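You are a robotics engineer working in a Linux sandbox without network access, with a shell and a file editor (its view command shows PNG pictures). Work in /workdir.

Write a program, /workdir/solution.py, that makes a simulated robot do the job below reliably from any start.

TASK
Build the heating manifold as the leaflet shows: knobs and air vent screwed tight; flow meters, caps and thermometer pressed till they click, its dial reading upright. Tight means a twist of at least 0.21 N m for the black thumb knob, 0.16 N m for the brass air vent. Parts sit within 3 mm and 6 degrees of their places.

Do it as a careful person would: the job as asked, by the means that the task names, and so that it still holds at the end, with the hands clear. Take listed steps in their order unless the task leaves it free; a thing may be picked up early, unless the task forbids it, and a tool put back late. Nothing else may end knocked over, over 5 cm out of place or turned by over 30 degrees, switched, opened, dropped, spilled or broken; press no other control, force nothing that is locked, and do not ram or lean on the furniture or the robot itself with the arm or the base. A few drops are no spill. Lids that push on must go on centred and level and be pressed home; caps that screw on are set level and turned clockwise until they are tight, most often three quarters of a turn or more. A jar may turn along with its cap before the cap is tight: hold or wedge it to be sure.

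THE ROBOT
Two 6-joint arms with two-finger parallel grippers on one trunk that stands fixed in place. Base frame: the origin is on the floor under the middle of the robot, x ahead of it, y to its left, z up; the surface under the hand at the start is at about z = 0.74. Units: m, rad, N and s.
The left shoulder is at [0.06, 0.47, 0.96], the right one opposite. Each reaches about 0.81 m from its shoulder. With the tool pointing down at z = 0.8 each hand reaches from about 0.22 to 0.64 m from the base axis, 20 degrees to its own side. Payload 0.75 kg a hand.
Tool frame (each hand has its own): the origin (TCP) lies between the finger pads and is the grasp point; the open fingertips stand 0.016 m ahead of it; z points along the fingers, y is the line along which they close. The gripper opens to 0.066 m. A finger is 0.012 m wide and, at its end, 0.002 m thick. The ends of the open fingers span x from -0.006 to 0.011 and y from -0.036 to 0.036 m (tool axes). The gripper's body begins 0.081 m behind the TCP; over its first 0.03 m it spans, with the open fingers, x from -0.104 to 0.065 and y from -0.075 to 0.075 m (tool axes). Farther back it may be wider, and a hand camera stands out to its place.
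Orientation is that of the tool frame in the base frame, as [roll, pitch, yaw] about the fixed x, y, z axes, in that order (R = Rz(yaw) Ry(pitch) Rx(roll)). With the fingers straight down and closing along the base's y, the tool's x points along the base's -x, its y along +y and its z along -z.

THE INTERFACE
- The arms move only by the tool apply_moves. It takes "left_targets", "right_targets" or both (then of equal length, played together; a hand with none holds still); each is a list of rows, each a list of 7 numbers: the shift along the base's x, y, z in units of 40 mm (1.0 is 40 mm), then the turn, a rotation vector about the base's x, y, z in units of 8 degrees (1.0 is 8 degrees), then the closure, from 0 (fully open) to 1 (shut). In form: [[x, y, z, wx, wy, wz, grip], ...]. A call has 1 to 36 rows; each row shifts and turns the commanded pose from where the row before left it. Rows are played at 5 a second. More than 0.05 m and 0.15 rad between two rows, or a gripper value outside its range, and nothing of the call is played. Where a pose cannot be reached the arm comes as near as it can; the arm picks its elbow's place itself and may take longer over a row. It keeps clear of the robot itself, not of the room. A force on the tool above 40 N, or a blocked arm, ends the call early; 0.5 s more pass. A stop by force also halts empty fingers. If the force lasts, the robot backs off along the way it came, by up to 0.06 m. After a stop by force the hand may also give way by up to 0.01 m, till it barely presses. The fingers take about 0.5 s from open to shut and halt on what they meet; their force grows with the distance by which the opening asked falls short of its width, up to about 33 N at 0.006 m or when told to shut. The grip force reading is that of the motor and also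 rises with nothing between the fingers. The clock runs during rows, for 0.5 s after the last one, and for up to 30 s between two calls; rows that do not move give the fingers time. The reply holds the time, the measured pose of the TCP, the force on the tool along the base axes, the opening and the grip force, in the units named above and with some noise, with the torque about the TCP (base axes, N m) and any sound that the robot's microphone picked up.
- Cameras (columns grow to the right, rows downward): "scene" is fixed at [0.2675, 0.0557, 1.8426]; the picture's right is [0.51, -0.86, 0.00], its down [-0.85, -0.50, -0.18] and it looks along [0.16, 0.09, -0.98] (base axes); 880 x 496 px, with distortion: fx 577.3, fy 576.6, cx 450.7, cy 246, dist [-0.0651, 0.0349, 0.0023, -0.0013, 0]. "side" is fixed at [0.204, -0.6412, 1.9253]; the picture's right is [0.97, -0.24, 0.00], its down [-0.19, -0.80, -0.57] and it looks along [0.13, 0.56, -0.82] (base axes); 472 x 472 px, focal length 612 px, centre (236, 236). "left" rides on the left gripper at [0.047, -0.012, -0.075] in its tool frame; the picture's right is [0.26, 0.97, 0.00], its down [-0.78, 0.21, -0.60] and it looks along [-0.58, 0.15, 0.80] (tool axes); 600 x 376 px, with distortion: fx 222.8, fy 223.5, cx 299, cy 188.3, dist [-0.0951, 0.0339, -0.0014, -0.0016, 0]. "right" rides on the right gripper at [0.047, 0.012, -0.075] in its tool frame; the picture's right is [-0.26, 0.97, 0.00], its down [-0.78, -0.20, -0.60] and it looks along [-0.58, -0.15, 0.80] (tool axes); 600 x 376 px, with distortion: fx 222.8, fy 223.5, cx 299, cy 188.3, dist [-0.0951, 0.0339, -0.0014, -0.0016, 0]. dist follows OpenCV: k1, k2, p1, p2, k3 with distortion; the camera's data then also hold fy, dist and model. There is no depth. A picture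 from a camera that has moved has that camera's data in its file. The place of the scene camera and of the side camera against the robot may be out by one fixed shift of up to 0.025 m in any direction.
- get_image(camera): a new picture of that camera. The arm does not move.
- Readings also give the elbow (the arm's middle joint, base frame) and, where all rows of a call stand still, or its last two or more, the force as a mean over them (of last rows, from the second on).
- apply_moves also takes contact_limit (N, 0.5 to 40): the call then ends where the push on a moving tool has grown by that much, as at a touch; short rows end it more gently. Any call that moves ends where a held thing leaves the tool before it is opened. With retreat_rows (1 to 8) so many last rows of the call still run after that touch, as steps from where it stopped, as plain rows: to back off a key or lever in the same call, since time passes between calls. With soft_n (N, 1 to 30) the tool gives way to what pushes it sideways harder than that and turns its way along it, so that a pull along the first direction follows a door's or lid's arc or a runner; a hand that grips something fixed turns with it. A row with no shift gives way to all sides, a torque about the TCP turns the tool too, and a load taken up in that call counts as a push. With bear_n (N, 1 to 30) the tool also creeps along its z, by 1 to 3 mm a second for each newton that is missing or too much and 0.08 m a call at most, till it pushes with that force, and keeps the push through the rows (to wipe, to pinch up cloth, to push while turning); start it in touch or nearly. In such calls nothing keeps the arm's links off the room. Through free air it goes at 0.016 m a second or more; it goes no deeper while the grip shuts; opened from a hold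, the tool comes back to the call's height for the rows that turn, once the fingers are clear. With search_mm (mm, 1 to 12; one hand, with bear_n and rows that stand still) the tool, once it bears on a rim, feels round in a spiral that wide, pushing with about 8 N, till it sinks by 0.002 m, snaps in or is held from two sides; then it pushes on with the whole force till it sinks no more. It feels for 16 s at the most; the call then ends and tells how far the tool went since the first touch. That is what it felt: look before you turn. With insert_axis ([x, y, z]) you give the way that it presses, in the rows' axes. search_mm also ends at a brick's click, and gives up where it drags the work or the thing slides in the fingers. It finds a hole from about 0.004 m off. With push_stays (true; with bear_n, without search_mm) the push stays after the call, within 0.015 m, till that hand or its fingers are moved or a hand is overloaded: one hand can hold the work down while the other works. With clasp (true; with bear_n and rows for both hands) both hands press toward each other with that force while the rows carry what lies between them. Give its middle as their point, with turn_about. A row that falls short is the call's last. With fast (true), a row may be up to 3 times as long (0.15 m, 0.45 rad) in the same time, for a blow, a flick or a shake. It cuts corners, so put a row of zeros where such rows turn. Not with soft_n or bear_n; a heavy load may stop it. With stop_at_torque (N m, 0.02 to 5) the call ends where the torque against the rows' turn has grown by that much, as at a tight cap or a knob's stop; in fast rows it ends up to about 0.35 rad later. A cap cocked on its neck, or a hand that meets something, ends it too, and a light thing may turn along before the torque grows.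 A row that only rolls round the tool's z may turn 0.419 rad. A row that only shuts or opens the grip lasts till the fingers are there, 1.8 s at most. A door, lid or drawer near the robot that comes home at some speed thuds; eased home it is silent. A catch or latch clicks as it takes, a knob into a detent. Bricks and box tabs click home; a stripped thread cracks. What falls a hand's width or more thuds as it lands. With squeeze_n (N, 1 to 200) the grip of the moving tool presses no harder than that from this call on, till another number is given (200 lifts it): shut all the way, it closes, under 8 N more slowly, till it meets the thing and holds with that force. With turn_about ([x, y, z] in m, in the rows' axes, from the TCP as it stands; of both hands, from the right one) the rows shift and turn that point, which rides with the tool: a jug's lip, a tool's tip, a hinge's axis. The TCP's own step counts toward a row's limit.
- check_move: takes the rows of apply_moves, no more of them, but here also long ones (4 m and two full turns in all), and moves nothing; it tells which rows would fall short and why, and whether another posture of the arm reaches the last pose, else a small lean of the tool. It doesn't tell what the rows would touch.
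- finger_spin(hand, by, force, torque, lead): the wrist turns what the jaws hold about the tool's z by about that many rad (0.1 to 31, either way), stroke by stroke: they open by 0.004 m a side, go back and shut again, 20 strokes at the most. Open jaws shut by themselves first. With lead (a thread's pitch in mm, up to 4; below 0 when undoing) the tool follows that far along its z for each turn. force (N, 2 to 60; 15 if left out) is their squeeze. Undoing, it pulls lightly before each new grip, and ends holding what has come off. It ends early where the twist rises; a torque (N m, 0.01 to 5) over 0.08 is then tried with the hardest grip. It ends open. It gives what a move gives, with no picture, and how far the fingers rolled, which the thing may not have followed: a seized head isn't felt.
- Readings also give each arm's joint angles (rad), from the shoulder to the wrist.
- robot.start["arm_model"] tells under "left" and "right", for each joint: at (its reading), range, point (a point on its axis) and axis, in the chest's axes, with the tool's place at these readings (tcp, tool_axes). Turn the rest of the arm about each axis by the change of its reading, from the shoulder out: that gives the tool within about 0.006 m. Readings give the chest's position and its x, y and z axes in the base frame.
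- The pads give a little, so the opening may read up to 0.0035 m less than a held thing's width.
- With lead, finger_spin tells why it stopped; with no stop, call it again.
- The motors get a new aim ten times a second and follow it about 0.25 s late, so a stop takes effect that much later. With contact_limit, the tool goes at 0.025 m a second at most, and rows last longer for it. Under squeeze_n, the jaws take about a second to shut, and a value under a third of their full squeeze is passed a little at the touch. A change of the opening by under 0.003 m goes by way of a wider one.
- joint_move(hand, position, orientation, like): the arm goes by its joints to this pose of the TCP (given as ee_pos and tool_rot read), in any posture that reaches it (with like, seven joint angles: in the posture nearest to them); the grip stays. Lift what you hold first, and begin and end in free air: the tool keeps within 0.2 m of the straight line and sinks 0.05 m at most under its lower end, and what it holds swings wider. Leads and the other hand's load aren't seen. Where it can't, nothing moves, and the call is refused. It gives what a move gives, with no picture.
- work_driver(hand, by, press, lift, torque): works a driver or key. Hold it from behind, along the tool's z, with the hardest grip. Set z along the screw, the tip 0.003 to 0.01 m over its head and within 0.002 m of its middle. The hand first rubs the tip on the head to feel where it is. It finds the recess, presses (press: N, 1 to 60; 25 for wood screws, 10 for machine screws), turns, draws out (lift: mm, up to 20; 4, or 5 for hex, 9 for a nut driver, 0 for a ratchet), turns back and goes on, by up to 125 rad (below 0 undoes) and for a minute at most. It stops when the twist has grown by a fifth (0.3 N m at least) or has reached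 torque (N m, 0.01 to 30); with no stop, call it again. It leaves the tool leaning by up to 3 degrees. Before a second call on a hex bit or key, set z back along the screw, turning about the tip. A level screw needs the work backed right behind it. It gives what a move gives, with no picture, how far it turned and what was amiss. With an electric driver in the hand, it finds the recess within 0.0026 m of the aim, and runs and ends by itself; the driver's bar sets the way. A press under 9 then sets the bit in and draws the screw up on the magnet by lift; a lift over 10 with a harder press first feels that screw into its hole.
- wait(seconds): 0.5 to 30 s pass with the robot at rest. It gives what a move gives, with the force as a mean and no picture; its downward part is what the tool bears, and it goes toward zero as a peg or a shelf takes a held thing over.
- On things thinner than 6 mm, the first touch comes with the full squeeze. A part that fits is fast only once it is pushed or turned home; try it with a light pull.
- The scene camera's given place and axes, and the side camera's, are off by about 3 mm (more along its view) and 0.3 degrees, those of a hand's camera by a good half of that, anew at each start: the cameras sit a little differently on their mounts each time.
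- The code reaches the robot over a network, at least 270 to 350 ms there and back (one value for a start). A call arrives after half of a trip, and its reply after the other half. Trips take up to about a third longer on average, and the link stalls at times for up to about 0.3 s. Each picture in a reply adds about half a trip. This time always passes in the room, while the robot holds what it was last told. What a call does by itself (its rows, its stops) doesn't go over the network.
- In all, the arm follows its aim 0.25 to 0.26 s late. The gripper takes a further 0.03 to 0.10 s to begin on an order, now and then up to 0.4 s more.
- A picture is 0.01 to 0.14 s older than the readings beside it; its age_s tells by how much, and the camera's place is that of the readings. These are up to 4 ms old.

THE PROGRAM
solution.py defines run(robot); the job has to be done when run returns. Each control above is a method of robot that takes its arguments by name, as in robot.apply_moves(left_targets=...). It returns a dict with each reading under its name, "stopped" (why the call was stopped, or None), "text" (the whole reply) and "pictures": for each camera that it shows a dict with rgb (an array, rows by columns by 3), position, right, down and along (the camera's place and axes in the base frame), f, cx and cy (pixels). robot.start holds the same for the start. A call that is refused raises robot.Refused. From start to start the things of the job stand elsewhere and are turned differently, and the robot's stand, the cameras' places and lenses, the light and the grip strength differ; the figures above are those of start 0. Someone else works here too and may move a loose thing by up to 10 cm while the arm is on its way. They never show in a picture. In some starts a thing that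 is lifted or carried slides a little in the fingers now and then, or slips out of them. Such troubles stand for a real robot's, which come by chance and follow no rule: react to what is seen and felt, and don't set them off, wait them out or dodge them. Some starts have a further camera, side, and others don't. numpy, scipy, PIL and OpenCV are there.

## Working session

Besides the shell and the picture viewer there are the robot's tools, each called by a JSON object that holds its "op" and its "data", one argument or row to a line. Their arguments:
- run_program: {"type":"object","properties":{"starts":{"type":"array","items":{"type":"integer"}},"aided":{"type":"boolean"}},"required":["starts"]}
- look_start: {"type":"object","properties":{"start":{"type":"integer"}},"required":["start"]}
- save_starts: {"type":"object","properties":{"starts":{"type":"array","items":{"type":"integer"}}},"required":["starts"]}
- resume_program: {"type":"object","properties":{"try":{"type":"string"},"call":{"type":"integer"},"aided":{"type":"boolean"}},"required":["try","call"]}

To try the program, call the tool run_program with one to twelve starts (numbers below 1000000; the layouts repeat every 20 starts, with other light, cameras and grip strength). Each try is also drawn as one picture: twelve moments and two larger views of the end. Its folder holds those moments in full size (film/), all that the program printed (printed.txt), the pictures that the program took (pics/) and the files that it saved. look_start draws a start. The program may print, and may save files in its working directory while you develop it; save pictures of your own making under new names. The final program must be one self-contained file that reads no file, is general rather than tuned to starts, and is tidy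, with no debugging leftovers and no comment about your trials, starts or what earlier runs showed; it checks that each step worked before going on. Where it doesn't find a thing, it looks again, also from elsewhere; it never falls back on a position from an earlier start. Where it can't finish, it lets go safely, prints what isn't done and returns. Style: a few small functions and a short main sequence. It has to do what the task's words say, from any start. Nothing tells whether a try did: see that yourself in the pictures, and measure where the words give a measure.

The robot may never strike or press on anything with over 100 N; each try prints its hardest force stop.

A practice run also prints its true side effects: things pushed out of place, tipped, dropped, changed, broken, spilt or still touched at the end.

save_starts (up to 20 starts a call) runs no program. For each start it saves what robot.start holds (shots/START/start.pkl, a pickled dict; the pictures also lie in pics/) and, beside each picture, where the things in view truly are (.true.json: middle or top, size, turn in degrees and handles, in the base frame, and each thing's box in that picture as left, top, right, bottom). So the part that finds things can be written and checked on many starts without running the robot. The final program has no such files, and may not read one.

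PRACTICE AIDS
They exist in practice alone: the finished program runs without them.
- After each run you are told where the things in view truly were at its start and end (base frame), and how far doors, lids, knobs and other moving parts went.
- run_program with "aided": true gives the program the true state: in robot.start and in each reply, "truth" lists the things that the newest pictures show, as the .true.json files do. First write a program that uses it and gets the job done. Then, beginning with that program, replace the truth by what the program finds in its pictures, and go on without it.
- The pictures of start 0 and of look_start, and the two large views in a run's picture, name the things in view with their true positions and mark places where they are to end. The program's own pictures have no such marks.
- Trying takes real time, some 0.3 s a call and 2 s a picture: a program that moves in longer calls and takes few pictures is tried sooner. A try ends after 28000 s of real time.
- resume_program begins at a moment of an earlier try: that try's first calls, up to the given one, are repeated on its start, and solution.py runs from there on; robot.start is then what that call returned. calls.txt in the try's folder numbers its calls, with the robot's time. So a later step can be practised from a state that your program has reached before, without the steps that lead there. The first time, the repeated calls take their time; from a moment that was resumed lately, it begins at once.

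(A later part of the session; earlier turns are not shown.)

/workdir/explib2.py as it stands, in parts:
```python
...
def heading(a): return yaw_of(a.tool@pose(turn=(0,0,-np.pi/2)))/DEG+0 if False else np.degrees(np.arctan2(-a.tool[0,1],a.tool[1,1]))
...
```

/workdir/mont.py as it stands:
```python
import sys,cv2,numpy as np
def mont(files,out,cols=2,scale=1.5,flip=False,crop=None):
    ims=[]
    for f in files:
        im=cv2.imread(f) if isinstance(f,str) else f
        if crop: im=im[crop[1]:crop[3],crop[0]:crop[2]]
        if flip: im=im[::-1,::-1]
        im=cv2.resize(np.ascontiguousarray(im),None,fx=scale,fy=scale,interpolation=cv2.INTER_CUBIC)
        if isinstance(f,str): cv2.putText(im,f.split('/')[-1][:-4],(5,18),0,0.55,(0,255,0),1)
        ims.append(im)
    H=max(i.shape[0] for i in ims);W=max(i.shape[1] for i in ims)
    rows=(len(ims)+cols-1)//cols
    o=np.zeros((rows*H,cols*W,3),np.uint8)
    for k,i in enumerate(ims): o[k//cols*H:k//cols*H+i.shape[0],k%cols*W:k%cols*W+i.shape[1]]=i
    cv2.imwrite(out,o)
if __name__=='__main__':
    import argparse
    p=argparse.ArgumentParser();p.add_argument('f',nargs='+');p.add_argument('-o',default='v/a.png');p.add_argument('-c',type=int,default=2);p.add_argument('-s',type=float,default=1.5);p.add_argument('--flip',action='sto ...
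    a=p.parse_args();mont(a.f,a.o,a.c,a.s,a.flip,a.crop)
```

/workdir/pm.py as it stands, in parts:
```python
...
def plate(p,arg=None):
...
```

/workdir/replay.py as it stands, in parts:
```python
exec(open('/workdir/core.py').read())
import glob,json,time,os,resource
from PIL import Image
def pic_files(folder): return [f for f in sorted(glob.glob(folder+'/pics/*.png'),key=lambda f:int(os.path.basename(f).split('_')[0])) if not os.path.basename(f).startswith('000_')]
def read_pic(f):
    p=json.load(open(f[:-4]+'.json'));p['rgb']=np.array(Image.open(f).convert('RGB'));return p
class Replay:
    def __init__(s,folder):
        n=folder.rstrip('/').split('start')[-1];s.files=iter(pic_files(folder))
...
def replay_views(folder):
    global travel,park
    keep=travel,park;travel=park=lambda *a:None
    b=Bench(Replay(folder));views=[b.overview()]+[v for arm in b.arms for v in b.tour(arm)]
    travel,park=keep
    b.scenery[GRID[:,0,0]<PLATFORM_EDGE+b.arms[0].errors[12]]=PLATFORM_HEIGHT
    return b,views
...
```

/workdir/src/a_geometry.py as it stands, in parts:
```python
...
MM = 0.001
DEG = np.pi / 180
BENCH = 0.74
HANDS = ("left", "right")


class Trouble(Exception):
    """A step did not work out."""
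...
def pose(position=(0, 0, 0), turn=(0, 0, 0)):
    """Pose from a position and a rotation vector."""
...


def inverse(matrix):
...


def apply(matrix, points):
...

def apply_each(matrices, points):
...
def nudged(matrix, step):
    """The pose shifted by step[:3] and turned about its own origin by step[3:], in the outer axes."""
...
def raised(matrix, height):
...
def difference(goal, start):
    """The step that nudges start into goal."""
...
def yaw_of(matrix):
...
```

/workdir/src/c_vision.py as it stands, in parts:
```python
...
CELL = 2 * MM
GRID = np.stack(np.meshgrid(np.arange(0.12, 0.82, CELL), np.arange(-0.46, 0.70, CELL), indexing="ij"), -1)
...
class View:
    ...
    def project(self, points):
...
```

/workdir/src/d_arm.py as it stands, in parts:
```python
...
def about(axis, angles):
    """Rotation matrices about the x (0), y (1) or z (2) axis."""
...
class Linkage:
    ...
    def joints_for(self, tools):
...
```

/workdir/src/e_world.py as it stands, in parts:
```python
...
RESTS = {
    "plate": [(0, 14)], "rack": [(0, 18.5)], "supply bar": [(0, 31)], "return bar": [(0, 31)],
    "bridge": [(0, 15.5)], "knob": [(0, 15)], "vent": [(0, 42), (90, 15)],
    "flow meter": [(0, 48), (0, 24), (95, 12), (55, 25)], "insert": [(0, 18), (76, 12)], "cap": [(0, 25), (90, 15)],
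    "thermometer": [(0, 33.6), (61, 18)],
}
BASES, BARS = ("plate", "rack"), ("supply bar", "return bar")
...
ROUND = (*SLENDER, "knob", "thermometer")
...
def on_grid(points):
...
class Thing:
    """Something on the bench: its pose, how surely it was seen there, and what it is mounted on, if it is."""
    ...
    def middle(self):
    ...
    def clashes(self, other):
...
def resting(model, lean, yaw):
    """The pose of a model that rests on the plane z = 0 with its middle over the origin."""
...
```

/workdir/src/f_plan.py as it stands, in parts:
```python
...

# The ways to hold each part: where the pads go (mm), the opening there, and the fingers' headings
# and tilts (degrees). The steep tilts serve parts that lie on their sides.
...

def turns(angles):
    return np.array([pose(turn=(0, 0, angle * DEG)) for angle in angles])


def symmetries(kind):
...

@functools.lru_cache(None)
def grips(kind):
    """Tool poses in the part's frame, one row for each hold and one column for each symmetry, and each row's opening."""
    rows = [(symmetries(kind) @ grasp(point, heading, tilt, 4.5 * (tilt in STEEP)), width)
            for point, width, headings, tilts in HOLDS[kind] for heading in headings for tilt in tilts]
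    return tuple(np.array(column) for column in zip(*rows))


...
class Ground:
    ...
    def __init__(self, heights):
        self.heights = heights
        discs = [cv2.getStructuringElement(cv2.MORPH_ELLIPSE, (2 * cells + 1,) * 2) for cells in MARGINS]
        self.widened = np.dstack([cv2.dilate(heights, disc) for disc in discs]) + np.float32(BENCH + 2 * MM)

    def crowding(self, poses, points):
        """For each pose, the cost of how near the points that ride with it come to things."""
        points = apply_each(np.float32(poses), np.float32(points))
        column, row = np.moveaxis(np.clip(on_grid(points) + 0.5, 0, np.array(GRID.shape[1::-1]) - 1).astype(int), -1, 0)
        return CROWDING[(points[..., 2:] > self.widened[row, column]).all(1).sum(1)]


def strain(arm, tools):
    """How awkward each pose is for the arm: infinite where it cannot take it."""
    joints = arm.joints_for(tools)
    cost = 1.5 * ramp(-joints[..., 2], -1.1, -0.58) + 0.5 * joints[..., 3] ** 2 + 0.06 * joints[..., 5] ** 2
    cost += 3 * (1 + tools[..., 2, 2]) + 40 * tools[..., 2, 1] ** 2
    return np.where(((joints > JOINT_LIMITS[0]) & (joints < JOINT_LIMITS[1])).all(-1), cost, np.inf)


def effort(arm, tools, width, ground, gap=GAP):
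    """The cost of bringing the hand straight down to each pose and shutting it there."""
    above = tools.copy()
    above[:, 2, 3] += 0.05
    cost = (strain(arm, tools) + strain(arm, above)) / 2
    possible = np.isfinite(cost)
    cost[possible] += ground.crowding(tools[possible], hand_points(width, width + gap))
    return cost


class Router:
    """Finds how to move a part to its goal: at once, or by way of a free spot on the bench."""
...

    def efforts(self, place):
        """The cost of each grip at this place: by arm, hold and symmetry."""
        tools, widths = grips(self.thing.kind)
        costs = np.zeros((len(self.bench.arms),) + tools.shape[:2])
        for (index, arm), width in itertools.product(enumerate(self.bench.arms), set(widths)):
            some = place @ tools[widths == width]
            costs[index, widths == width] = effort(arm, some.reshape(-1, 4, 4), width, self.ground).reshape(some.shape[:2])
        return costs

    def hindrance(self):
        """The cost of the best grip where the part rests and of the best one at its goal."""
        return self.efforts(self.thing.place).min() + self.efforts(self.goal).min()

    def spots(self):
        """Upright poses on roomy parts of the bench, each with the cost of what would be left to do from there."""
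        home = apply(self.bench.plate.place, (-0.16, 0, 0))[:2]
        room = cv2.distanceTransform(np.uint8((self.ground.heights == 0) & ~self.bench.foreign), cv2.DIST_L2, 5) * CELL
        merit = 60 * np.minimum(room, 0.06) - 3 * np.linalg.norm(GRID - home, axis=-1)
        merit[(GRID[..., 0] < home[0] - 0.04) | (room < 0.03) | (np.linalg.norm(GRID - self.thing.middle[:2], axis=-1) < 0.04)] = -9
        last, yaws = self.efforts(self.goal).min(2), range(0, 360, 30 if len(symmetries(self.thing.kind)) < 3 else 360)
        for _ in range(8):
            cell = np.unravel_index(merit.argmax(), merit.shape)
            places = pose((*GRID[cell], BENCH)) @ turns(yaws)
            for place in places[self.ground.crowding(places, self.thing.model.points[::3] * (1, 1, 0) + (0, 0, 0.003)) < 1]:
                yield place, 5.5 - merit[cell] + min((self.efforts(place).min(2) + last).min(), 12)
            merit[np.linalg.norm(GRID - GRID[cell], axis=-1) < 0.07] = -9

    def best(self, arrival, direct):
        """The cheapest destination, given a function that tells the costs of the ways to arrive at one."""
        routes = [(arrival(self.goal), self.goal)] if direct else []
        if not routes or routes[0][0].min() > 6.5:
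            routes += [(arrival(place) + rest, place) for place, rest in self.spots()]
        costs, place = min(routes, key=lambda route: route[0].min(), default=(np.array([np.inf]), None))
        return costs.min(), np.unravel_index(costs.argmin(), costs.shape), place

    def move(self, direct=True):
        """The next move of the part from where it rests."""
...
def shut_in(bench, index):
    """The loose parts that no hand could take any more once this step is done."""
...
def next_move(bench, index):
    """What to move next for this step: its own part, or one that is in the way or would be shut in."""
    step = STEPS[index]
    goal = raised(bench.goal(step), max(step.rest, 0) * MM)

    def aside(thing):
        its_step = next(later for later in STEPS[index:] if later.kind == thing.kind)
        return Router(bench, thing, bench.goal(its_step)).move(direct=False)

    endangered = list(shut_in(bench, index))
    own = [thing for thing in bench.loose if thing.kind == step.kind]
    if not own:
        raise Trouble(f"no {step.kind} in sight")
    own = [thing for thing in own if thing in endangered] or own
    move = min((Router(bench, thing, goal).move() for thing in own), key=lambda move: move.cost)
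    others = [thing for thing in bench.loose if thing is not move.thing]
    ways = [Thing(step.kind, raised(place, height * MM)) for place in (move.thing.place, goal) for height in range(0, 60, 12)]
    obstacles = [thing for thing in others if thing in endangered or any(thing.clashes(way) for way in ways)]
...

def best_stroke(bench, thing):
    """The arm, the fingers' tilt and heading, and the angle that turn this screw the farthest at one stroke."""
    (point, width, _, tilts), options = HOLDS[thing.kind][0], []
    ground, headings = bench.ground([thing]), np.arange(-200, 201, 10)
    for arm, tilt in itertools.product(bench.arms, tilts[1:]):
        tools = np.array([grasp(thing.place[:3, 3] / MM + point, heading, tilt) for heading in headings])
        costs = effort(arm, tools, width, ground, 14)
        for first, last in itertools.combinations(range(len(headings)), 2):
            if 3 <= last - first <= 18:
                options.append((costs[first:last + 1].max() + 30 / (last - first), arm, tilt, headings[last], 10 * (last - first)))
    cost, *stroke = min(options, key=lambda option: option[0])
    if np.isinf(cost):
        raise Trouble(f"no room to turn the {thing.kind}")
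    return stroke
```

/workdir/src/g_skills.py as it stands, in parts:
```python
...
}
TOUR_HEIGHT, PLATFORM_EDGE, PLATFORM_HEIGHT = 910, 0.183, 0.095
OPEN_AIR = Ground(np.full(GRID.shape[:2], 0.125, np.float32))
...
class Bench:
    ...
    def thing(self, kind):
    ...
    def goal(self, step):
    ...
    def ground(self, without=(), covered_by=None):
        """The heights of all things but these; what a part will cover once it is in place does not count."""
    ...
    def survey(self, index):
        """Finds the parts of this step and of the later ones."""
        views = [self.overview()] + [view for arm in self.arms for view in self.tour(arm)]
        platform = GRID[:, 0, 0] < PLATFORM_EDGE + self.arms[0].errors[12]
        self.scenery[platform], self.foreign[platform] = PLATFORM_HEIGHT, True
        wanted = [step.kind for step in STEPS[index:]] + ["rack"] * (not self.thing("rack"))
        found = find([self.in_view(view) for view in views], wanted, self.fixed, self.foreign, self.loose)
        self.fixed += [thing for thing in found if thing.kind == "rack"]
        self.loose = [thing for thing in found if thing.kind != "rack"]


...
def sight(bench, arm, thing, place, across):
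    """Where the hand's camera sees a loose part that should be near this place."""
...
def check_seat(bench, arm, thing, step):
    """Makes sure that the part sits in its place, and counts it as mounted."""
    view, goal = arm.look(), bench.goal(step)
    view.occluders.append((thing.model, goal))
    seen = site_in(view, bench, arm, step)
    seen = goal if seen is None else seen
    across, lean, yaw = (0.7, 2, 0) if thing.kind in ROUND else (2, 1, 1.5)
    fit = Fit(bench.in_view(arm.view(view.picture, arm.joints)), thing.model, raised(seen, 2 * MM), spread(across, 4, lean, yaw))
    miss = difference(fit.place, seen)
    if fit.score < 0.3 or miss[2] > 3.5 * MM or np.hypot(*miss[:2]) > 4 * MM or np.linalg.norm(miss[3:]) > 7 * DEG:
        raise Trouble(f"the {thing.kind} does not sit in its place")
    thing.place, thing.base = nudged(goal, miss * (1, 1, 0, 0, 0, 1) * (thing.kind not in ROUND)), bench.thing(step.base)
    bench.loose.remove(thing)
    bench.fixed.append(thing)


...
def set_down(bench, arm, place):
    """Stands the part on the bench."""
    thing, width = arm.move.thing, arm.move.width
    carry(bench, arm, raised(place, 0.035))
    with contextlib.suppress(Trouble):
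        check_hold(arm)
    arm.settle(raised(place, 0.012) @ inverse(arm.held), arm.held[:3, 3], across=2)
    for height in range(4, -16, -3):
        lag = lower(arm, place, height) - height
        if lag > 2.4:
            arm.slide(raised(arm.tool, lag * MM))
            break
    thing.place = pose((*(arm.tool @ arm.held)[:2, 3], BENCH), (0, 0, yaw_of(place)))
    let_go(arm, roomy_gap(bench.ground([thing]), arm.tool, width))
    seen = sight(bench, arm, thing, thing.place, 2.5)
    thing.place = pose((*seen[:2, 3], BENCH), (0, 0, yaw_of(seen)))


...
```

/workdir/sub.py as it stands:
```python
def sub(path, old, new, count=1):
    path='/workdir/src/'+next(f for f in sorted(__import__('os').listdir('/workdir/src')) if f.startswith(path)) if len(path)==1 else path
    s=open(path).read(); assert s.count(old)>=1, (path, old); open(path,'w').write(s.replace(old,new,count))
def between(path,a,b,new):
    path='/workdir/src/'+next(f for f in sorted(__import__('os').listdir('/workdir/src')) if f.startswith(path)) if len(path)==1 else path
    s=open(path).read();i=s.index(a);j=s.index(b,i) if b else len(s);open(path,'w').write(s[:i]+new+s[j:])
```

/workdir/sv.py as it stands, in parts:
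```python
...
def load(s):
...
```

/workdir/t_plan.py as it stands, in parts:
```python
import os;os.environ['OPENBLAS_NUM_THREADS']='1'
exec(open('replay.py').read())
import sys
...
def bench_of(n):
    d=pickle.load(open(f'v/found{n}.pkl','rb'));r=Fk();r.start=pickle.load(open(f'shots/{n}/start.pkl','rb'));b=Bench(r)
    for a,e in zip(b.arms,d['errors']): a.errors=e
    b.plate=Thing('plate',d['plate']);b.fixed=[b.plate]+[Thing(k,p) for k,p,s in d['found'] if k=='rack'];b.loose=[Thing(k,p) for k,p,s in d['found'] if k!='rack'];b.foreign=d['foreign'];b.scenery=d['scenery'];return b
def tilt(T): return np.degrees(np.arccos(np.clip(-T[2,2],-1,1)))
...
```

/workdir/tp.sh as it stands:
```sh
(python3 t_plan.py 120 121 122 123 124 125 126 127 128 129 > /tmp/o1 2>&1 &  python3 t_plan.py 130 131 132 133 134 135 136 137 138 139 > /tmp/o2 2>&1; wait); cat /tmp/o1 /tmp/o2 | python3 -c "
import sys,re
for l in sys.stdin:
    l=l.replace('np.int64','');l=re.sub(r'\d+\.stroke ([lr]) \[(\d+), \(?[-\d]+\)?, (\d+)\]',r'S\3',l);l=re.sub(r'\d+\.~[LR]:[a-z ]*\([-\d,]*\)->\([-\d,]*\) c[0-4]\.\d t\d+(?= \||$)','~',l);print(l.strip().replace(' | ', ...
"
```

```bash
cd /workdir && cat > /tmp/b.py <<'EOF'
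exec(open('replay.py').read())
from mont import mont
b,views=replay_views('runs/021_start128');e=b.arms[0].errors[12:];print(e,b.arms[1].errors[12:],b.plate.place[:3,3])
ims=[]
for i in (0,4,6,7):
    v=views[i];im=np.ascontiguousarray((255*(v.picture['rgb']/255.)**.6).astype(np.uint8)[...,::-1])
    for x,z,c in((.183,.833,(0,255,0)),(.183,.74,(0,255,255))):
        P=np.c_[np.full(80,x+.015),np.linspace(-.6,.6,80),np.full(80,z)];L=apply(inverse(v.camera),P)
        for p in v.project(P[(L[:,2]>.02)&(np.abs(L[:,:2]/L[:,2:]).max(1)<1.6)]): cv2.circle(im,tuple(p.astype(int)),1,c,-1)
    ims.append(cv2.resize(im,(600,376)) if i==0 else im)
mont(ims,'v/a.png',2,1)
EOF
python3 - < /tmp/b.py; python3 -c "
import json;d=json.load(open('/workdir/shots/128/pics/000_scene.true.json'));print([(t['name'][:8],t['centre'],t['yaw']) for t in (d if isinstance(d,list) else d['things']) if 'brid' in t['name'] or 'bar' in t['name']])"; ls shots/128/pics | head -20
```

```text
[0.02355554 0.00372729 0.00036827] [0.0064269  0.00368775 0.00010931] [0.49102318 0.05863222 0.74      ]
[('red-band', [0.329, 0.072, 0.762], -90.0), ('blue-ban', [0.247, 0.051, 0.762], -93.0), ('clamp br', [0.223, -0.217, 0.747], 175.0), ('clamp br', [0.361, -0.24, 0.747], -27.0)]
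000_left.json
000_left.png
000_left.true.json
000_right.json
000_right.png
000_right.true.json
000_scene.json
000_scene.png
000_scene.true.json
000_side.json
000_side.png
000_side.true.json
```

View /workdir/v/a.png

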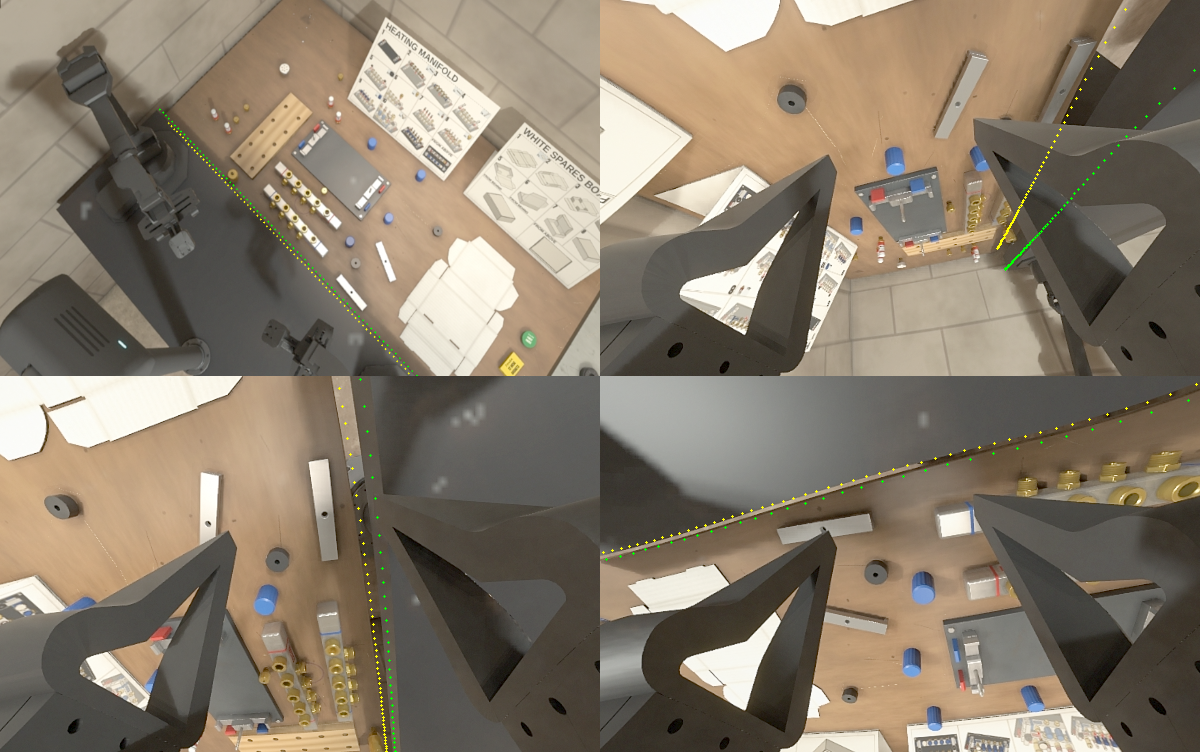

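```bash
cd /workdir && python3 - <<'EOF'
exec(open('/workdir/sub.py').read())
between('f','# The ways to hold each part','def turns(','''# The ways to hold each part: where the pads go (mm), the opening there, the fingers' tilts, how far they
# stay back, their headings and their sideways leans. A makeshift hold only serves to shift a part.
Hold = collections.namedtuple("Hold", "point width tilts back headings leans makeshift", defaults=(0, (0,), (0,), False))
ANY, UPRIGHT = range(0, 360, 10), (-10, 0, 10, 18, 25, 31, 36, 41, 45, 49)
STEEP, ACROSS = (-56, -50, -44, 44, 50, 56, 62), (-115, -90, -65, 65, 90, 115)


def across(*stations):
    """Makeshift holds from above on a part that lies on its side."""
    return [Hold((0, 0, height), width, ACROSS, back, makeshift=True) for height, width, back in stations]


HOLDS = {
    **dict.fromkeys(BARS, [Hold((0, 0, 40), 21, UPRIGHT[:6], headings=range(0, 360, 30))]),
    "bridge": [Hold((0, 0, 13.5), 20, UPRIGHT[:8]), Hold((0, 0, 19.5), 20, UPRIGHT[:8:2], makeshift=True),
               *(Hold((x, 0, 13.5), 20, UPRIGHT[1:8:2], makeshift=True) for x in (-38, -22, 22, 38)),
               Hold((0, 0, 15), 20, (0, 18), leans=(-20, -10, 10, 20), makeshift=True)],
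    "knob": [Hold((0, 0, 15), 29, UPRIGHT), Hold((0, 0, 20), 29, UPRIGHT, makeshift=True), *across((12, 29, 3))],
    "vent": [Hold((0, 0, 48), 29, UPRIGHT), Hold((0, 0, 44), 29, STEEP, 4.5), *across((33, 29, 3), (33, 28, 11), (14, 18, 3))],
    "flow meter": [Hold((0, 0, 29), 19, UPRIGHT), Hold((0, 0, 46), 15, UPRIGHT), Hold((0, 0, 46), 15, STEEP, 4.5),
                   *across((22, 19, 4), (42, 15, 5))],
    "insert": [Hold((0, 0, 25), 18, UPRIGHT), Hold((0, 0, 18), 18, STEEP, 4.5), *across((17, 18, 4.5))],
    "cap": [Hold((0, 0, 28), 28, UPRIGHT), Hold((0, 0, 33), 28, UPRIGHT[7:]), Hold((0, 0, 25), 28, STEEP, 4.5), *across((18, 28, 3))],
    "thermometer": [Hold((0, 0, 29), 35, UPRIGHT + STEEP[:3], headings=range(0, 360, 15))],
}
PAD, GAP = np.array([3.5, 0, 8]) * MM, 10
JOINT_LIMITS = np.array([(-1.5, -1.6, 0.42, -2.2, 0.22, -2.85), (1.7, 1.17, 2.9, 2.2, 2.05, 2.85)])
MARGINS, CROWDING = (0, 1, 2, 5), np.array([np.inf, 4, 1.2, 0.3, 0])

Move = collections.namedtuple("Move", "cost thing router arm grip width direct")


def grasp(point, heading, tilt, back=0, lean=0):
    """The tool's pose with the pads at a point (mm), or so far back from it, tilted towards the heading."""
    tool = np.eye(4)
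    tool[:3, :3] = about(2, heading * DEG) @ about(0, lean * DEG) @ about(1, np.pi - tilt * DEG)
    tool[:3, 3] = np.array(point) * MM - tool[:3, :3] @ (PAD + (0, 0, back * MM))
    return tool


''')
between('f','    """Tool poses in the part\'s frame, one row','@functools.lru_cache(None)\ndef hand_points','''    """Tool poses in the part's frame, a row for each way and a column for each symmetry; each row's opening and makeshift."""
    rows = [(symmetries(kind) @ grasp(hold.point, heading, tilt, hold.back, lean), hold.width, hold.makeshift)
            for hold in HOLDS[kind] for heading, tilt, lean in itertools.product(hold.headings, hold.tilts, hold.leans)]
    return tuple(np.array(column) for column in zip(*rows))


''')
sub('f','''        return CROWDING[(points[..., 2:] > self.widened[row, column]).all(1).sum(1)]
''','''        clearance = (points[..., 2:] - self.widened[row, column]).min(1)
        return np.minimum(CROWDING[(clearance > 2 * MM).sum(1)], 3 + CROWDING[(clearance > -1.5 * MM).sum(1)])
''')
sub('f','np.float32(BENCH + 2 * MM)','np.float32(BENCH)')
sub('f','"""For each pose, the cost of how near the points that ride with it come to things."""','"""For each pose, the cost of how near the points that ride with it come to things; a light touch costs more."""')
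between('f','    joints = arm.joints_for(tools)\n    cost = 1.5','def effort(','''    joints = arm.joints_for(tools)
    _, _, elbow, twist, pitch, roll = np.moveaxis(joints, -1, 0)
    cost = np.interp(elbow, (0.42, 0.6, 1.1), (3, 1.5, 0)) + np.interp(pitch, (0.22, 0.45), (1.5, 0)) + 0.5 * twist ** 2
    cost += 0.06 * roll ** 2 + 3 * (1 + tools[..., 2, 2]) + 20 * tools[..., 2, 1] ** 2
    possible = ((joints > JOINT_LIMITS[0]) & (joints < JOINT_LIMITS[1])).all(-1)
    return np.where(possible & (tools[..., 2, 2] < -0.45) & (np.abs(tools[..., 2, 1]) < 0.37), cost, np.inf)


''')
between('f','    def efforts(self, place):','    def best(self','''    def efforts(self, place):
        """The cost of each grip at this place: by arm, way and symmetry."""
        tools, widths, makeshift = grips(self.thing.kind)
        costs = np.zeros((len(self.bench.arms),) + tools.shape[:2])
        costs[:, makeshift] = np.inf if place is self.goal else 1
        for (index, arm), width in itertools.product(enumerate(self.bench.arms), set(widths)):
            some = place @ tools[widths == width]
            costs[index, widths == width] += effort(arm, some.reshape(-1, 4, 4), width, self.ground).reshape(some.shape[:2])
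        return costs

    def hindrance(self, direct):
        """The cost of the best grip where the part rests and, if it is to go there, of the best one at its goal."""
        return self.efforts(self.thing.place).min() + (self.efforts(self.goal).min() if direct else 0)

    def spots(self):
        """Poses on roomy parts of the bench, each with the cost of what would be left to do from there."""
        model, last = self.thing.model, self.efforts(self.goal).min(2)
        poses = [resting(model, 0, yaw * DEG) for yaw in range(0, 360, 30 if len(symmetries(self.thing.kind)) < 3 else 360)]
        if not self.thing.upright:
            poses += [resting(model, lean, yaw * DEG) for lean, _ in RESTS[self.thing.kind] if lean > 60 for yaw in range(0, 360, 30)]
        home = apply(self.bench.plate.place, (-0.16, 0, 0))[:2]
        room = cv2.distanceTransform(np.uint8((self.ground.heights == 0) & ~self.bench.foreign), cv2.DIST_L2, 5) * CELL
        merit = 60 * np.minimum(room, 0.06) - 3 * np.linalg.norm(GRID - home, axis=-1)
        merit[(GRID[..., 0] < home[0] - 0.04) | (room < 0.03) | (np.linalg.norm(GRID - self.thing.middle[:2], axis=-1) < 0.04)] = -9
        for _ in range(8):
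            cell = np.unravel_index(merit.argmax(), merit.shape)
            places = pose((*GRID[cell], BENCH)) @ np.array(poses)
            feet = apply_each(places, model.points[::3])[..., :2]
            column, row = np.moveaxis(np.clip(on_grid(feet), 0, np.array(room.shape[::-1]) - 1).astype(int), -1, 0)
            for place in places[room[row, column].min(1) > 8 * MM]:
                yield place, 5.5 - merit[cell] + min((self.efforts(place).min(2) + last).min(), 14)
            merit[np.linalg.norm(GRID - GRID[cell], axis=-1) < 0.07] = -9

''')
sub('f','''        tools, widths = grips(self.thing.kind)
        way = way if np.isfinite(cost) else (0, 0)
        return Move(cost, self.thing, self, self.bench.arms[way[0]], tools[way[1], first[way].argmin()], widths[way[1]], direct)''','''        tools, widths, makeshift = grips(self.thing.kind)
        arm, row = way if np.isfinite(cost) else (0, 0)
        return Move(cost, self.thing, self, self.bench.arms[arm], tools[row, first[arm, row].argmin()], widths[row],
                    direct and not makeshift[row])''')
between('f','    endangered = list(shut_in','def best_stroke','''    def hindering(move):
        hindrance, ends = move.router.hindrance(move.direct), [move.thing.middle] + [goal[:3, 3]] * move.direct
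        near = sorted((thing for thing in bench.loose if thing is not move.thing and hindrance > 5),
                      key=lambda thing: np.linalg.norm(thing.middle - ends, axis=1).min())[:5]
        helpful = [thing for thing in near if Router(bench, move.thing, goal, [thing]).hindrance(move.direct) < hindrance - 2.5]
        return helpful or near[:2 * np.isinf(hindrance)]

    endangered = list(shut_in(bench, index))
    own = [thing for thing in bench.loose if thing.kind == step.kind]
    if not own:
        raise Trouble(f"no {step.kind} in sight")
    moves = [min((Router(bench, thing, goal).move() for thing in [thing for thing in own if thing in endangered] or own),
                 key=lambda move: move.cost)]
    ways = [Thing(step.kind, raised(place, height * MM)) for place in (moves[0].thing.place, goal) for height in range(0, 60, 12)]
    obstacles = [thing for thing in bench.loose if thing in endangered or any(thing.clashes(way) for way in ways)]
    for _ in range(3):
        obstacles = [thing for thing in obstacles + hindering(moves[-1]) if all(thing is not move.thing for move in moves)]
        if not obstacles:
            break
        moves, obstacles = moves + [min(map(aside, obstacles), key=lambda move: move.cost)], []
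    moves = [move for move in moves if np.isfinite(move.cost)]
    if not moves:
        raise Trouble(f"no way to take the {step.kind}")
    return moves[-1]


''')
sub('f',"    (point, width, _, tilts), options = HOLDS[thing.kind][0], []","    (point, width, tilts, *_), options = HOLDS[thing.kind][0], []")
sub('g','''    thing.place = pose((*(arm.tool @ arm.held)[:2, 3], BENCH), (0, 0, yaw_of(place)))
''','''    thing.place = nudged(place, difference(arm.tool @ arm.held, place) * ON_THE_LEVEL)
''')
sub('g','''    seen = sight(bench, arm, thing, thing.place, 2.5)
    thing.place = pose((*seen[:2, 3], BENCH), (0, 0, yaw_of(seen)))
''','''    thing.place = nudged(thing.place, difference(sight(bench, arm, thing, thing.place, 2.5), thing.place) * ON_THE_LEVEL)
''')
sub('g','nudged(goal, miss * (1, 1, 0, 0, 0, 1) * (thing.kind not in ROUND))','nudged(goal, miss * ON_THE_LEVEL * (thing.kind not in ROUND))')
sub('a','HANDS = ("left", "right")\n','ON_THE_LEVEL = np.array([1, 1, 0, 0, 0, 1])\n')
sub('g','PLATFORM_EDGE + self.arms[0].errors[12]','PLATFORM_EDGE + np.mean([arm.errors[12] for arm in self.arms])')
sub('g','910, 0.183, 0.095','910, 0.18, 0.094')
sub('/workdir/replay.py','PLATFORM_EDGE+b.arms[0].errors[12]]=PLATFORM_HEIGHT','PLATFORM_EDGE+np.mean([a.errors[12] for a in b.arms])]=PLATFORM_HEIGHT;b.foreign|=b.scenery>0')
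sub('/workdir/t_plan.py',"b.scenery=d['scenery'];","b.scenery=d['scenery'];b.scenery[:60]=np.where(b.scenery[:60]>.5,1,0);b.scenery[GRID[:,0,0]<PLATFORM_EDGE+np.mean([a.errors[12] for a in b.arms])]=PLATFORM_HEIGHT;")
EOF
python3 - <<'EOF'
import pickle,numpy as np
out=[]
for n in range(120,140):
    d=pickle.load(open(f'/workdir/v/found{n}.pkl','rb'));x=d['plate'][0,3]*1000;t=x-(476 if x<503 else 526)
    out.append((d['errors'][0][12]*1000-t,d['errors'][1][12]*1000-t))
out=np.array(out);print(out.mean(0),out.std(0),out.mean(1).round(0))
EOF
sh tp.sh
```

```text
[-0.89265229 -0.84614452] [6.3091156  4.34335939] [-5.  1. -1.  3.  4. -3.  3.  2. -0. -3. -3. -5.  5. -4.  3. -5. -1. -3.
  0. -6.]
120 moves 24 16s 0.~L:cap(657,37)->(672,400) c6.7 t44 ~ ~ S90 S80 ~
121 moves 23 16s 0.~L:knob(601,40)->(286,-80) c5.2 t36 ~ ~ S110
122 moves 23 17s 0.~L:cap(601,-8)->(308,-188) c6.4 t44 ~ ~ S110
123 moves 23 19s ~ ~ S100 ~
124 moves 24 19s ~ ~ S110 9.~L:cap(618,47)->(328,46) c5.8 t41 ~
125 moves 22 13s 1.~L:bridg(391,3)->(338,56) c7.1 t10 crowd3.0/0.0 ~ S110
126 moves 23 20s ~ S110 8.~L:cap(597,38)->(314,62) c6.8 t41 crowd1.2/0.0 ~
127 moves 24 20s ~ ~ 6.~L:vent(386,235)->(342,228) c10.5 t0 crowd3.3/0.0 S110 ~
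128 moves 24 16s 0.~L:cap(621,34)->(618,298) c6.2 t41 ~ 3.~R:bridg(239,-210)->(292,-46) c6.3 t10 ~ S110 19.L:therm(609,430) c6.3 t18 crowd0.0/1.2
129 moves 24 16s ~ 0.~R:knob(592,-22)->(338,-102) c8.8 t41 ~ S90 ~
130 moves 23 36s 0.~R:cap(582,-8)->(558,-164) c6.2 t36 ~ ~ S110 10.L:flow (243,401) c6.8 t56 crowd3.0/0.0
131 moves 23 19s 0.~L:flow (386,83)->(692,246) c5.9 t45 ~ ~ S90 19.L:therm(567,294) c4.2 t25 crowd3.0/0.0
132 moves 22 13s 0.~R:cap(615,-22)->(454,-176) c6.9 t45 ~ S110
133 moves 24 17s 0.~L:therm(630,134)->(334,432) c6.8 t18 0.~L:cap(658,41)->(662,266) c8.4 t50 ~ ~ S100 S100
134 moves 23 21s ~ S100 S80 17.R:cap(646,-35) c5.9 t49 crowd0.0/1.2 ~ ~
135 moves 26 23s 0.~L:cap(647,80)->(390,228) c5.6 t41 ~ ~ S90 S80 ~ ~ 19.~L:therm(641,225)->(370,114) c5.8 t36
136 moves 23 42s ~ S110 10.~L:flow (581,362)->(300,149) c7.5 t5 14.~L:inser(552,300)->(300,134) c6.3 t14
137 moves 23 13s 0.~L:knob(584,-16)->(602,302) c9.5 t49 ~ S110 ~
138 moves 25 19s 0.~L:inser(671,122)->(332,-148) c6.7 t41 0.~L:cap(644,36)->(524,408) c8.4 t50 ~ ~ ~ S100 19.L:therm(622,202) c4.2 t25 crowd0.0/1.2
139 moves 26 21s 0.~L:cap(653,71)->(490,538) c6.6 t44 3.~R:bridg(557,-56)->(350,74) c6.1 t31 ~ S100 S100 10.~L:cap(655,185)->(350,144) c5.1 t36 ~ ~
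```

```bash
cd /workdir && echo "TRIES_PER_STEP=4" >> devwrap.py && sh mk.sh dev
```

```text
(no output)
```

{"op": "run_program", "data": {
  "starts": [140,141,142,149],
  "aided": true
}}

```text
start 140: the program ran to its end; ended at 558 s after 203 calls; force stops 4, the hardest at 40 N; side effects: none; picture: runs/024_start140/film.png
truly, at the start (base frame, m): red-banded supply bar middle [0.374, 0.113, 0.762], turned -92.0 degrees; blue-banded return bar middle [0.29, 0.049, 0.762], turned -86.0 degrees; clamp bridge middle [0.331, -0.21, 0.747], turned 17.0 degrees; clamp bridge middle [0.5, -0.119, 0.747], turned 98.0 degrees; brass valve insert middle [0.367, 0.492, 0.754], turned -83.0 degrees; brass valve insert middle [0.518, 0.265, 0.754], turned -8.0 degrees; brass valve insert middle [0.428, 0.056, 0.754], turned -10.0 degrees; brass valve insert middle [0.468, 0.516, 0.754], turned -95.0 degrees; black thumb knob middle [0.644, -0.203, 0.749], turned 107.0 degrees; black thumb knob middle [0.64, -0.092, 0.749], turned -36.0 degrees; flow meter middle [0.255, 0.349, 0.769], turned 24.0 degrees; blue valve cap middle [0.515, -0.217, 0.757], turned -168.0 degrees; flow meter middle [0.271, 0.276, 0.769], turned 14.0 degrees; blue valve cap middle [0.639, 0.044, 0.757], turned -170.0 degrees; flow meter middle [0.286, 0.43, 0.769], turned -91.0 degrees; blue valve cap middle [0.41, -0.175, 0.757], turned -148.0 degrees
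truly, at the end (base frame, m): red-banded supply bar middle [0.553, 0.106, 0.798], turned -87.0 degrees; blue-banded return bar middle [0.701, 0.119, 0.762], turned -82.0 degrees; clamp bridge middle [0.331, -0.21, 0.747], turned 17.0 degrees; clamp bridge middle [0.5, -0.119, 0.747], turned 98.0 degrees; brass valve insert middle [0.367, 0.492, 0.754], turned -83.0 degrees; brass valve insert middle [0.518, 0.265, 0.754], turned -8.0 degrees; brass valve insert middle [0.428, 0.056, 0.754], turned -10.0 degrees; brass valve insert middle [0.468, 0.516, 0.754], turned -95.0 degrees; black thumb knob middle [0.644, -0.203, 0.749], turned 107.0 degrees; black thumb knob middle [0.64, -0.092, 0.749], turned -36.0 degrees; flow meter middle [0.255, 0.349, 0.769], turned 24.0 degrees; blue valve cap middle [0.515, -0.217, 0.757], turned -168.0 degrees; flow meter middle [0.271, 0.276, 0.769], turned 14.0 degrees; blue valve cap middle [0.658, 0.404, 0.757], turned 171.0 degrees; flow meter middle [0.286, 0.43, 0.769], turned -91.0 degrees; blue valve cap middle [0.41, -0.175, 0.757], turned -148.0 degrees
Step 1, supply bar: stopped in row 4 (left hand): the force on the tool passed its limit at 40 N (the readings are from after the stop); the commanded pose is now the measured one
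Step 1, supply bar: no supply bar in sight
Step 1, supply bar: stopped in row 3 (left hand): the force on the tool passed its limit at 40 N (the readings are from after the stop); the commanded pose is now the measured one
Step 1, supply bar: no supply bar in sight
Not done: supply bar, return bar, bridge, bridge, knob, knob, vent, flow meter, flow meter, flow meter, flow meter, insert, insert, insert, insert, cap, cap, cap, cap, thermometer
calls 203 clock 558 real 463 cpu 59 rss 232

start 141: the program ran to its end; ended at 511 s after 182 calls; force stops 2, the hardest at 40 N; side effects: none; picture: runs/024_start141/film.png
truly, at the start (base frame, m): red-banded supply bar middle [0.372, 0.01, 0.762], turned 92.0 degrees; blue-banded return bar middle [0.226, 0.042, 0.762], turned 88.0 degrees; clamp bridge middle [0.434, -0.171, 0.747], turned 106.0 degrees; clamp bridge middle [0.568, -0.112, 0.747], turned -17.0 degrees; brass valve insert middle [0.462, 0.216, 0.754], turned 88.0 degrees; brass valve insert middle [0.584, 0.334, 0.754], turned -177.0 degrees; brass valve insert middle [0.367, 0.18, 0.754], turned -12.0 degrees; brass valve insert middle [0.309, 0.182, 0.754], turned -111.0 degrees; black thumb knob middle [0.384, -0.318, 0.749], turned 87.0 degrees; black thumb knob middle [0.607, 0.031, 0.749], turned -157.0 degrees; flow meter middle [0.214, 0.266, 0.769], turned 23.0 degrees; blue valve cap middle [0.312, -0.167, 0.757], turned -35.0 degrees; flow meter middle [0.304, 0.091, 0.769], turned 135.0 degrees; blue valve cap middle [0.684, -0.187, 0.757], turned -162.0 degrees; flow meter middle [0.515, 0.413, 0.769], turned -92.0 degrees; blue valve cap middle [0.454, -0.262, 0.757], turned -171.0 degrees
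truly, at the end (base frame, m): red-banded supply bar middle [0.35, -0.039, 0.796], turned -29.0 degrees; blue-banded return bar middle [0.226, 0.042, 0.762], turned 88.0 degrees; clamp bridge middle [0.434, -0.171, 0.747], turned 106.0 degrees; clamp bridge middle [0.568, -0.112, 0.747], turned -17.0 degrees; brass valve insert middle [0.462, 0.216, 0.754], turned 88.0 degrees; brass valve insert middle [0.584, 0.334, 0.754], turned -177.0 degrees; brass valve insert middle [0.367, 0.18, 0.754], turned -12.0 degrees; brass valve insert middle [0.309, 0.182, 0.754], turned -111.0 degrees; black thumb knob middle [0.384, -0.318, 0.749], turned 87.0 degrees; black thumb knob middle [0.293, -0.091, 0.749], turned 144.0 degrees; flow meter middle [0.214, 0.266, 0.769], turned 23.0 degrees; blue valve cap middle [0.312, -0.167, 0.757], turned -35.0 degrees; flow meter middle [0.304, 0.091, 0.769], turned 135.0 degrees; blue valve cap middle [0.684, -0.187, 0.757], turned -162.0 degrees; flow meter middle [0.515, 0.413, 0.769], turned -92.0 degrees; blue valve cap middle [0.454, -0.262, 0.757], turned -171.0 degrees
Step 1, supply bar: stopped in row 3 (left hand): the force on the tool passed its limit at 40 N (the readings are from after the stop); the commanded pose is now the measured one
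Step 1, supply bar: no supply bar in sight
Step 1, supply bar: no supply bar in sight
Step 1, supply bar: no supply bar in sight
Not done: supply bar, return bar, bridge, bridge, knob, knob, vent, flow meter, flow meter, flow meter, flow meter, insert, insert, insert, insert, cap, cap, cap, cap, thermometer
calls 182 clock 511 real 403 cpu 52 rss 230

start 142: the program ran to its end; ended at 2608 s after 1176 calls; force stops 0; side effects: none; picture: runs/024_start142/film.png
truly, at the start (base frame, m): red-banded supply bar middle [0.322, 0.026, 0.762], turned -91.0 degrees; blue-banded return bar middle [0.242, 0.049, 0.762], turned -94.0 degrees; clamp bridge middle [0.249, -0.18, 0.747], turned 10.0 degrees; clamp bridge middle [0.605, -0.311, 0.747], turned -111.0 degrees; brass valve insert middle [0.253, 0.228, 0.754], turned -71.0 degrees; brass valve insert middle [0.208, 0.268, 0.754], turned 51.0 degrees; brass valve insert middle [0.391, -0.019, 0.754], turned -132.0 degrees; brass valve insert middle [0.605, 0.33, 0.754], turned -6.0 degrees; black thumb knob middle [0.422, -0.164, 0.749], turned -26.0 degrees; black thumb knob middle [0.588, -0.142, 0.749], turned 99.0 degrees; flow meter middle [0.437, 0.391, 0.769], turned -171.0 degrees; blue valve cap middle [0.611, 0.008, 0.757], turned 142.0 degrees; flow meter middle [0.351, 0.194, 0.769], turned -91.0 degrees; blue valve cap middle [0.48, -0.261, 0.757], turned -117.0 degrees; flow meter middle [0.408, 0.217, 0.769], turned -159.0 degrees; blue valve cap middle [0.632, 0.159, 0.757], turned 14.0 degrees
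truly, at the end (base frame, m): red-banded supply bar middle [0.506, 0.049, 0.786], turned -90.0 degrees; blue-banded return bar middle [0.432, 0.05, 0.786], turned -90.0 degrees; clamp bridge middle [0.476, -0.072, 0.794], turned -90.0 degrees; clamp bridge middle [0.476, 0.172, 0.794], turned 89.0 degrees; brass valve insert middle [0.439, 0.05, 0.809], turned 161.0 degrees; brass valve insert middle [0.44, 0.134, 0.809], turned -158.0 degrees; brass valve insert middle [0.439, 0.008, 0.809], turned -43.0 degrees; black thumb knob middle [0.476, 0.172, 0.811], turned -26.0 degrees; black thumb knob middle [0.476, -0.072, 0.811], turned 54.0 degrees; flow meter middle [0.513, 0.133, 0.824], turned 148.0 degrees; blue valve cap middle [0.439, 0.05, 0.812], turned -80.0 degrees; flow meter middle [0.513, 0.091, 0.824], turned -110.0 degrees; blue valve cap middle [0.439, 0.008, 0.812], turned -68.0 degrees; flow meter middle [0.513, 0.049, 0.824], turned 161.0 degrees; blue valve cap middle [0.439, 0.092, 0.812], turned -17.0 degrees; flow meter middle [0.513, 0.007, 0.824], turned 76.0 degrees
Step 3, bridge: the bridge is not where it was
The manifold is built.
calls 1176 clock 2607 real 2065 cpu 96 rss 265

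start 149: the program ran to its end; ended at 583 s after 212 calls; force stops 2, the hardest at 40 N; side effects: none; picture: runs/024_start149/film.png
truly, at the start (base frame, m): red-banded supply bar middle [0.348, 0.096, 0.762], turned -91.0 degrees; blue-banded return bar middle [0.26, 0.123, 0.762], turned -84.0 degrees; clamp bridge middle [0.515, -0.199, 0.747], turned 1.0 degrees; clamp bridge middle [0.621, -0.225, 0.747], turned 171.0 degrees; brass valve insert middle [0.319, 0.473, 0.754], turned -137.0 degrees; brass valve insert middle [0.579, 0.185, 0.754], turned 174.0 degrees; brass valve insert middle [0.207, 0.379, 0.754], turned 93.0 degrees; brass valve insert middle [0.616, 0.341, 0.754], turned -139.0 degrees; black thumb knob middle [0.358, -0.162, 0.749], turned 126.0 degrees; black thumb knob middle [0.605, -0.015, 0.749], turned 150.0 degrees; flow meter middle [0.374, 0.453, 0.769], turned 35.0 degrees; blue valve cap middle [0.314, -0.259, 0.757], turned 83.0 degrees; flow meter middle [0.595, 0.267, 0.769], turned 149.0 degrees; blue valve cap middle [0.442, -0.122, 0.757], turned -58.0 degrees; flow meter middle [0.212, 0.33, 0.769], turned -154.0 degrees; blue valve cap middle [0.569, -0.122, 0.757], turned 100.0 degrees
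truly, at the end (base frame, m): red-banded supply bar middle [0.49, 0.105, 0.798], turned -89.0 degrees; blue-banded return bar middle [0.26, 0.123, 0.762], turned -84.0 degrees; clamp bridge middle [0.515, -0.199, 0.747], turned 1.0 degrees; clamp bridge middle [0.621, -0.225, 0.747], turned 171.0 degrees; brass valve insert middle [0.319, 0.473, 0.754], turned -137.0 degrees; brass valve insert middle [0.579, 0.185, 0.754], turned 174.0 degrees; brass valve insert middle [0.207, 0.379, 0.754], turned 93.0 degrees; brass valve insert middle [0.616, 0.341, 0.754], turned -139.0 degrees; black thumb knob middle [0.358, -0.162, 0.749], turned 126.0 degrees; black thumb knob middle [0.282, -0.15, 0.749], turned -59.0 degrees; flow meter middle [0.374, 0.453, 0.769], turned 35.0 degrees; blue valve cap middle [0.314, -0.259, 0.757], turned 83.0 degrees; flow meter middle [0.595, 0.267, 0.769], turned 149.0 degrees; blue valve cap middle [0.442, -0.122, 0.757], turned -58.0 degrees; flow meter middle [0.212, 0.33, 0.769], turned -154.0 degrees; blue valve cap middle [0.286, -0.075, 0.757], turned 149.0 degrees
Step 1, supply bar: stopped in row 2 (left hand): the force on the tool passed its limit at 40 N (the readings are from after the stop); the commanded pose is now the measured one
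Step 1, supply bar: no supply bar in sight
Step 1, supply bar: no supply bar in sight
Step 1, supply bar: no supply bar in sight
Not done: supply bar, return bar, bridge, bridge, knob, knob, vent, flow meter, flow meter, flow meter, flow meter, insert, insert, insert, insert, cap, cap, cap, cap, thermometer
calls 212 clock 583 real 472 cpu 68 rss 230
```

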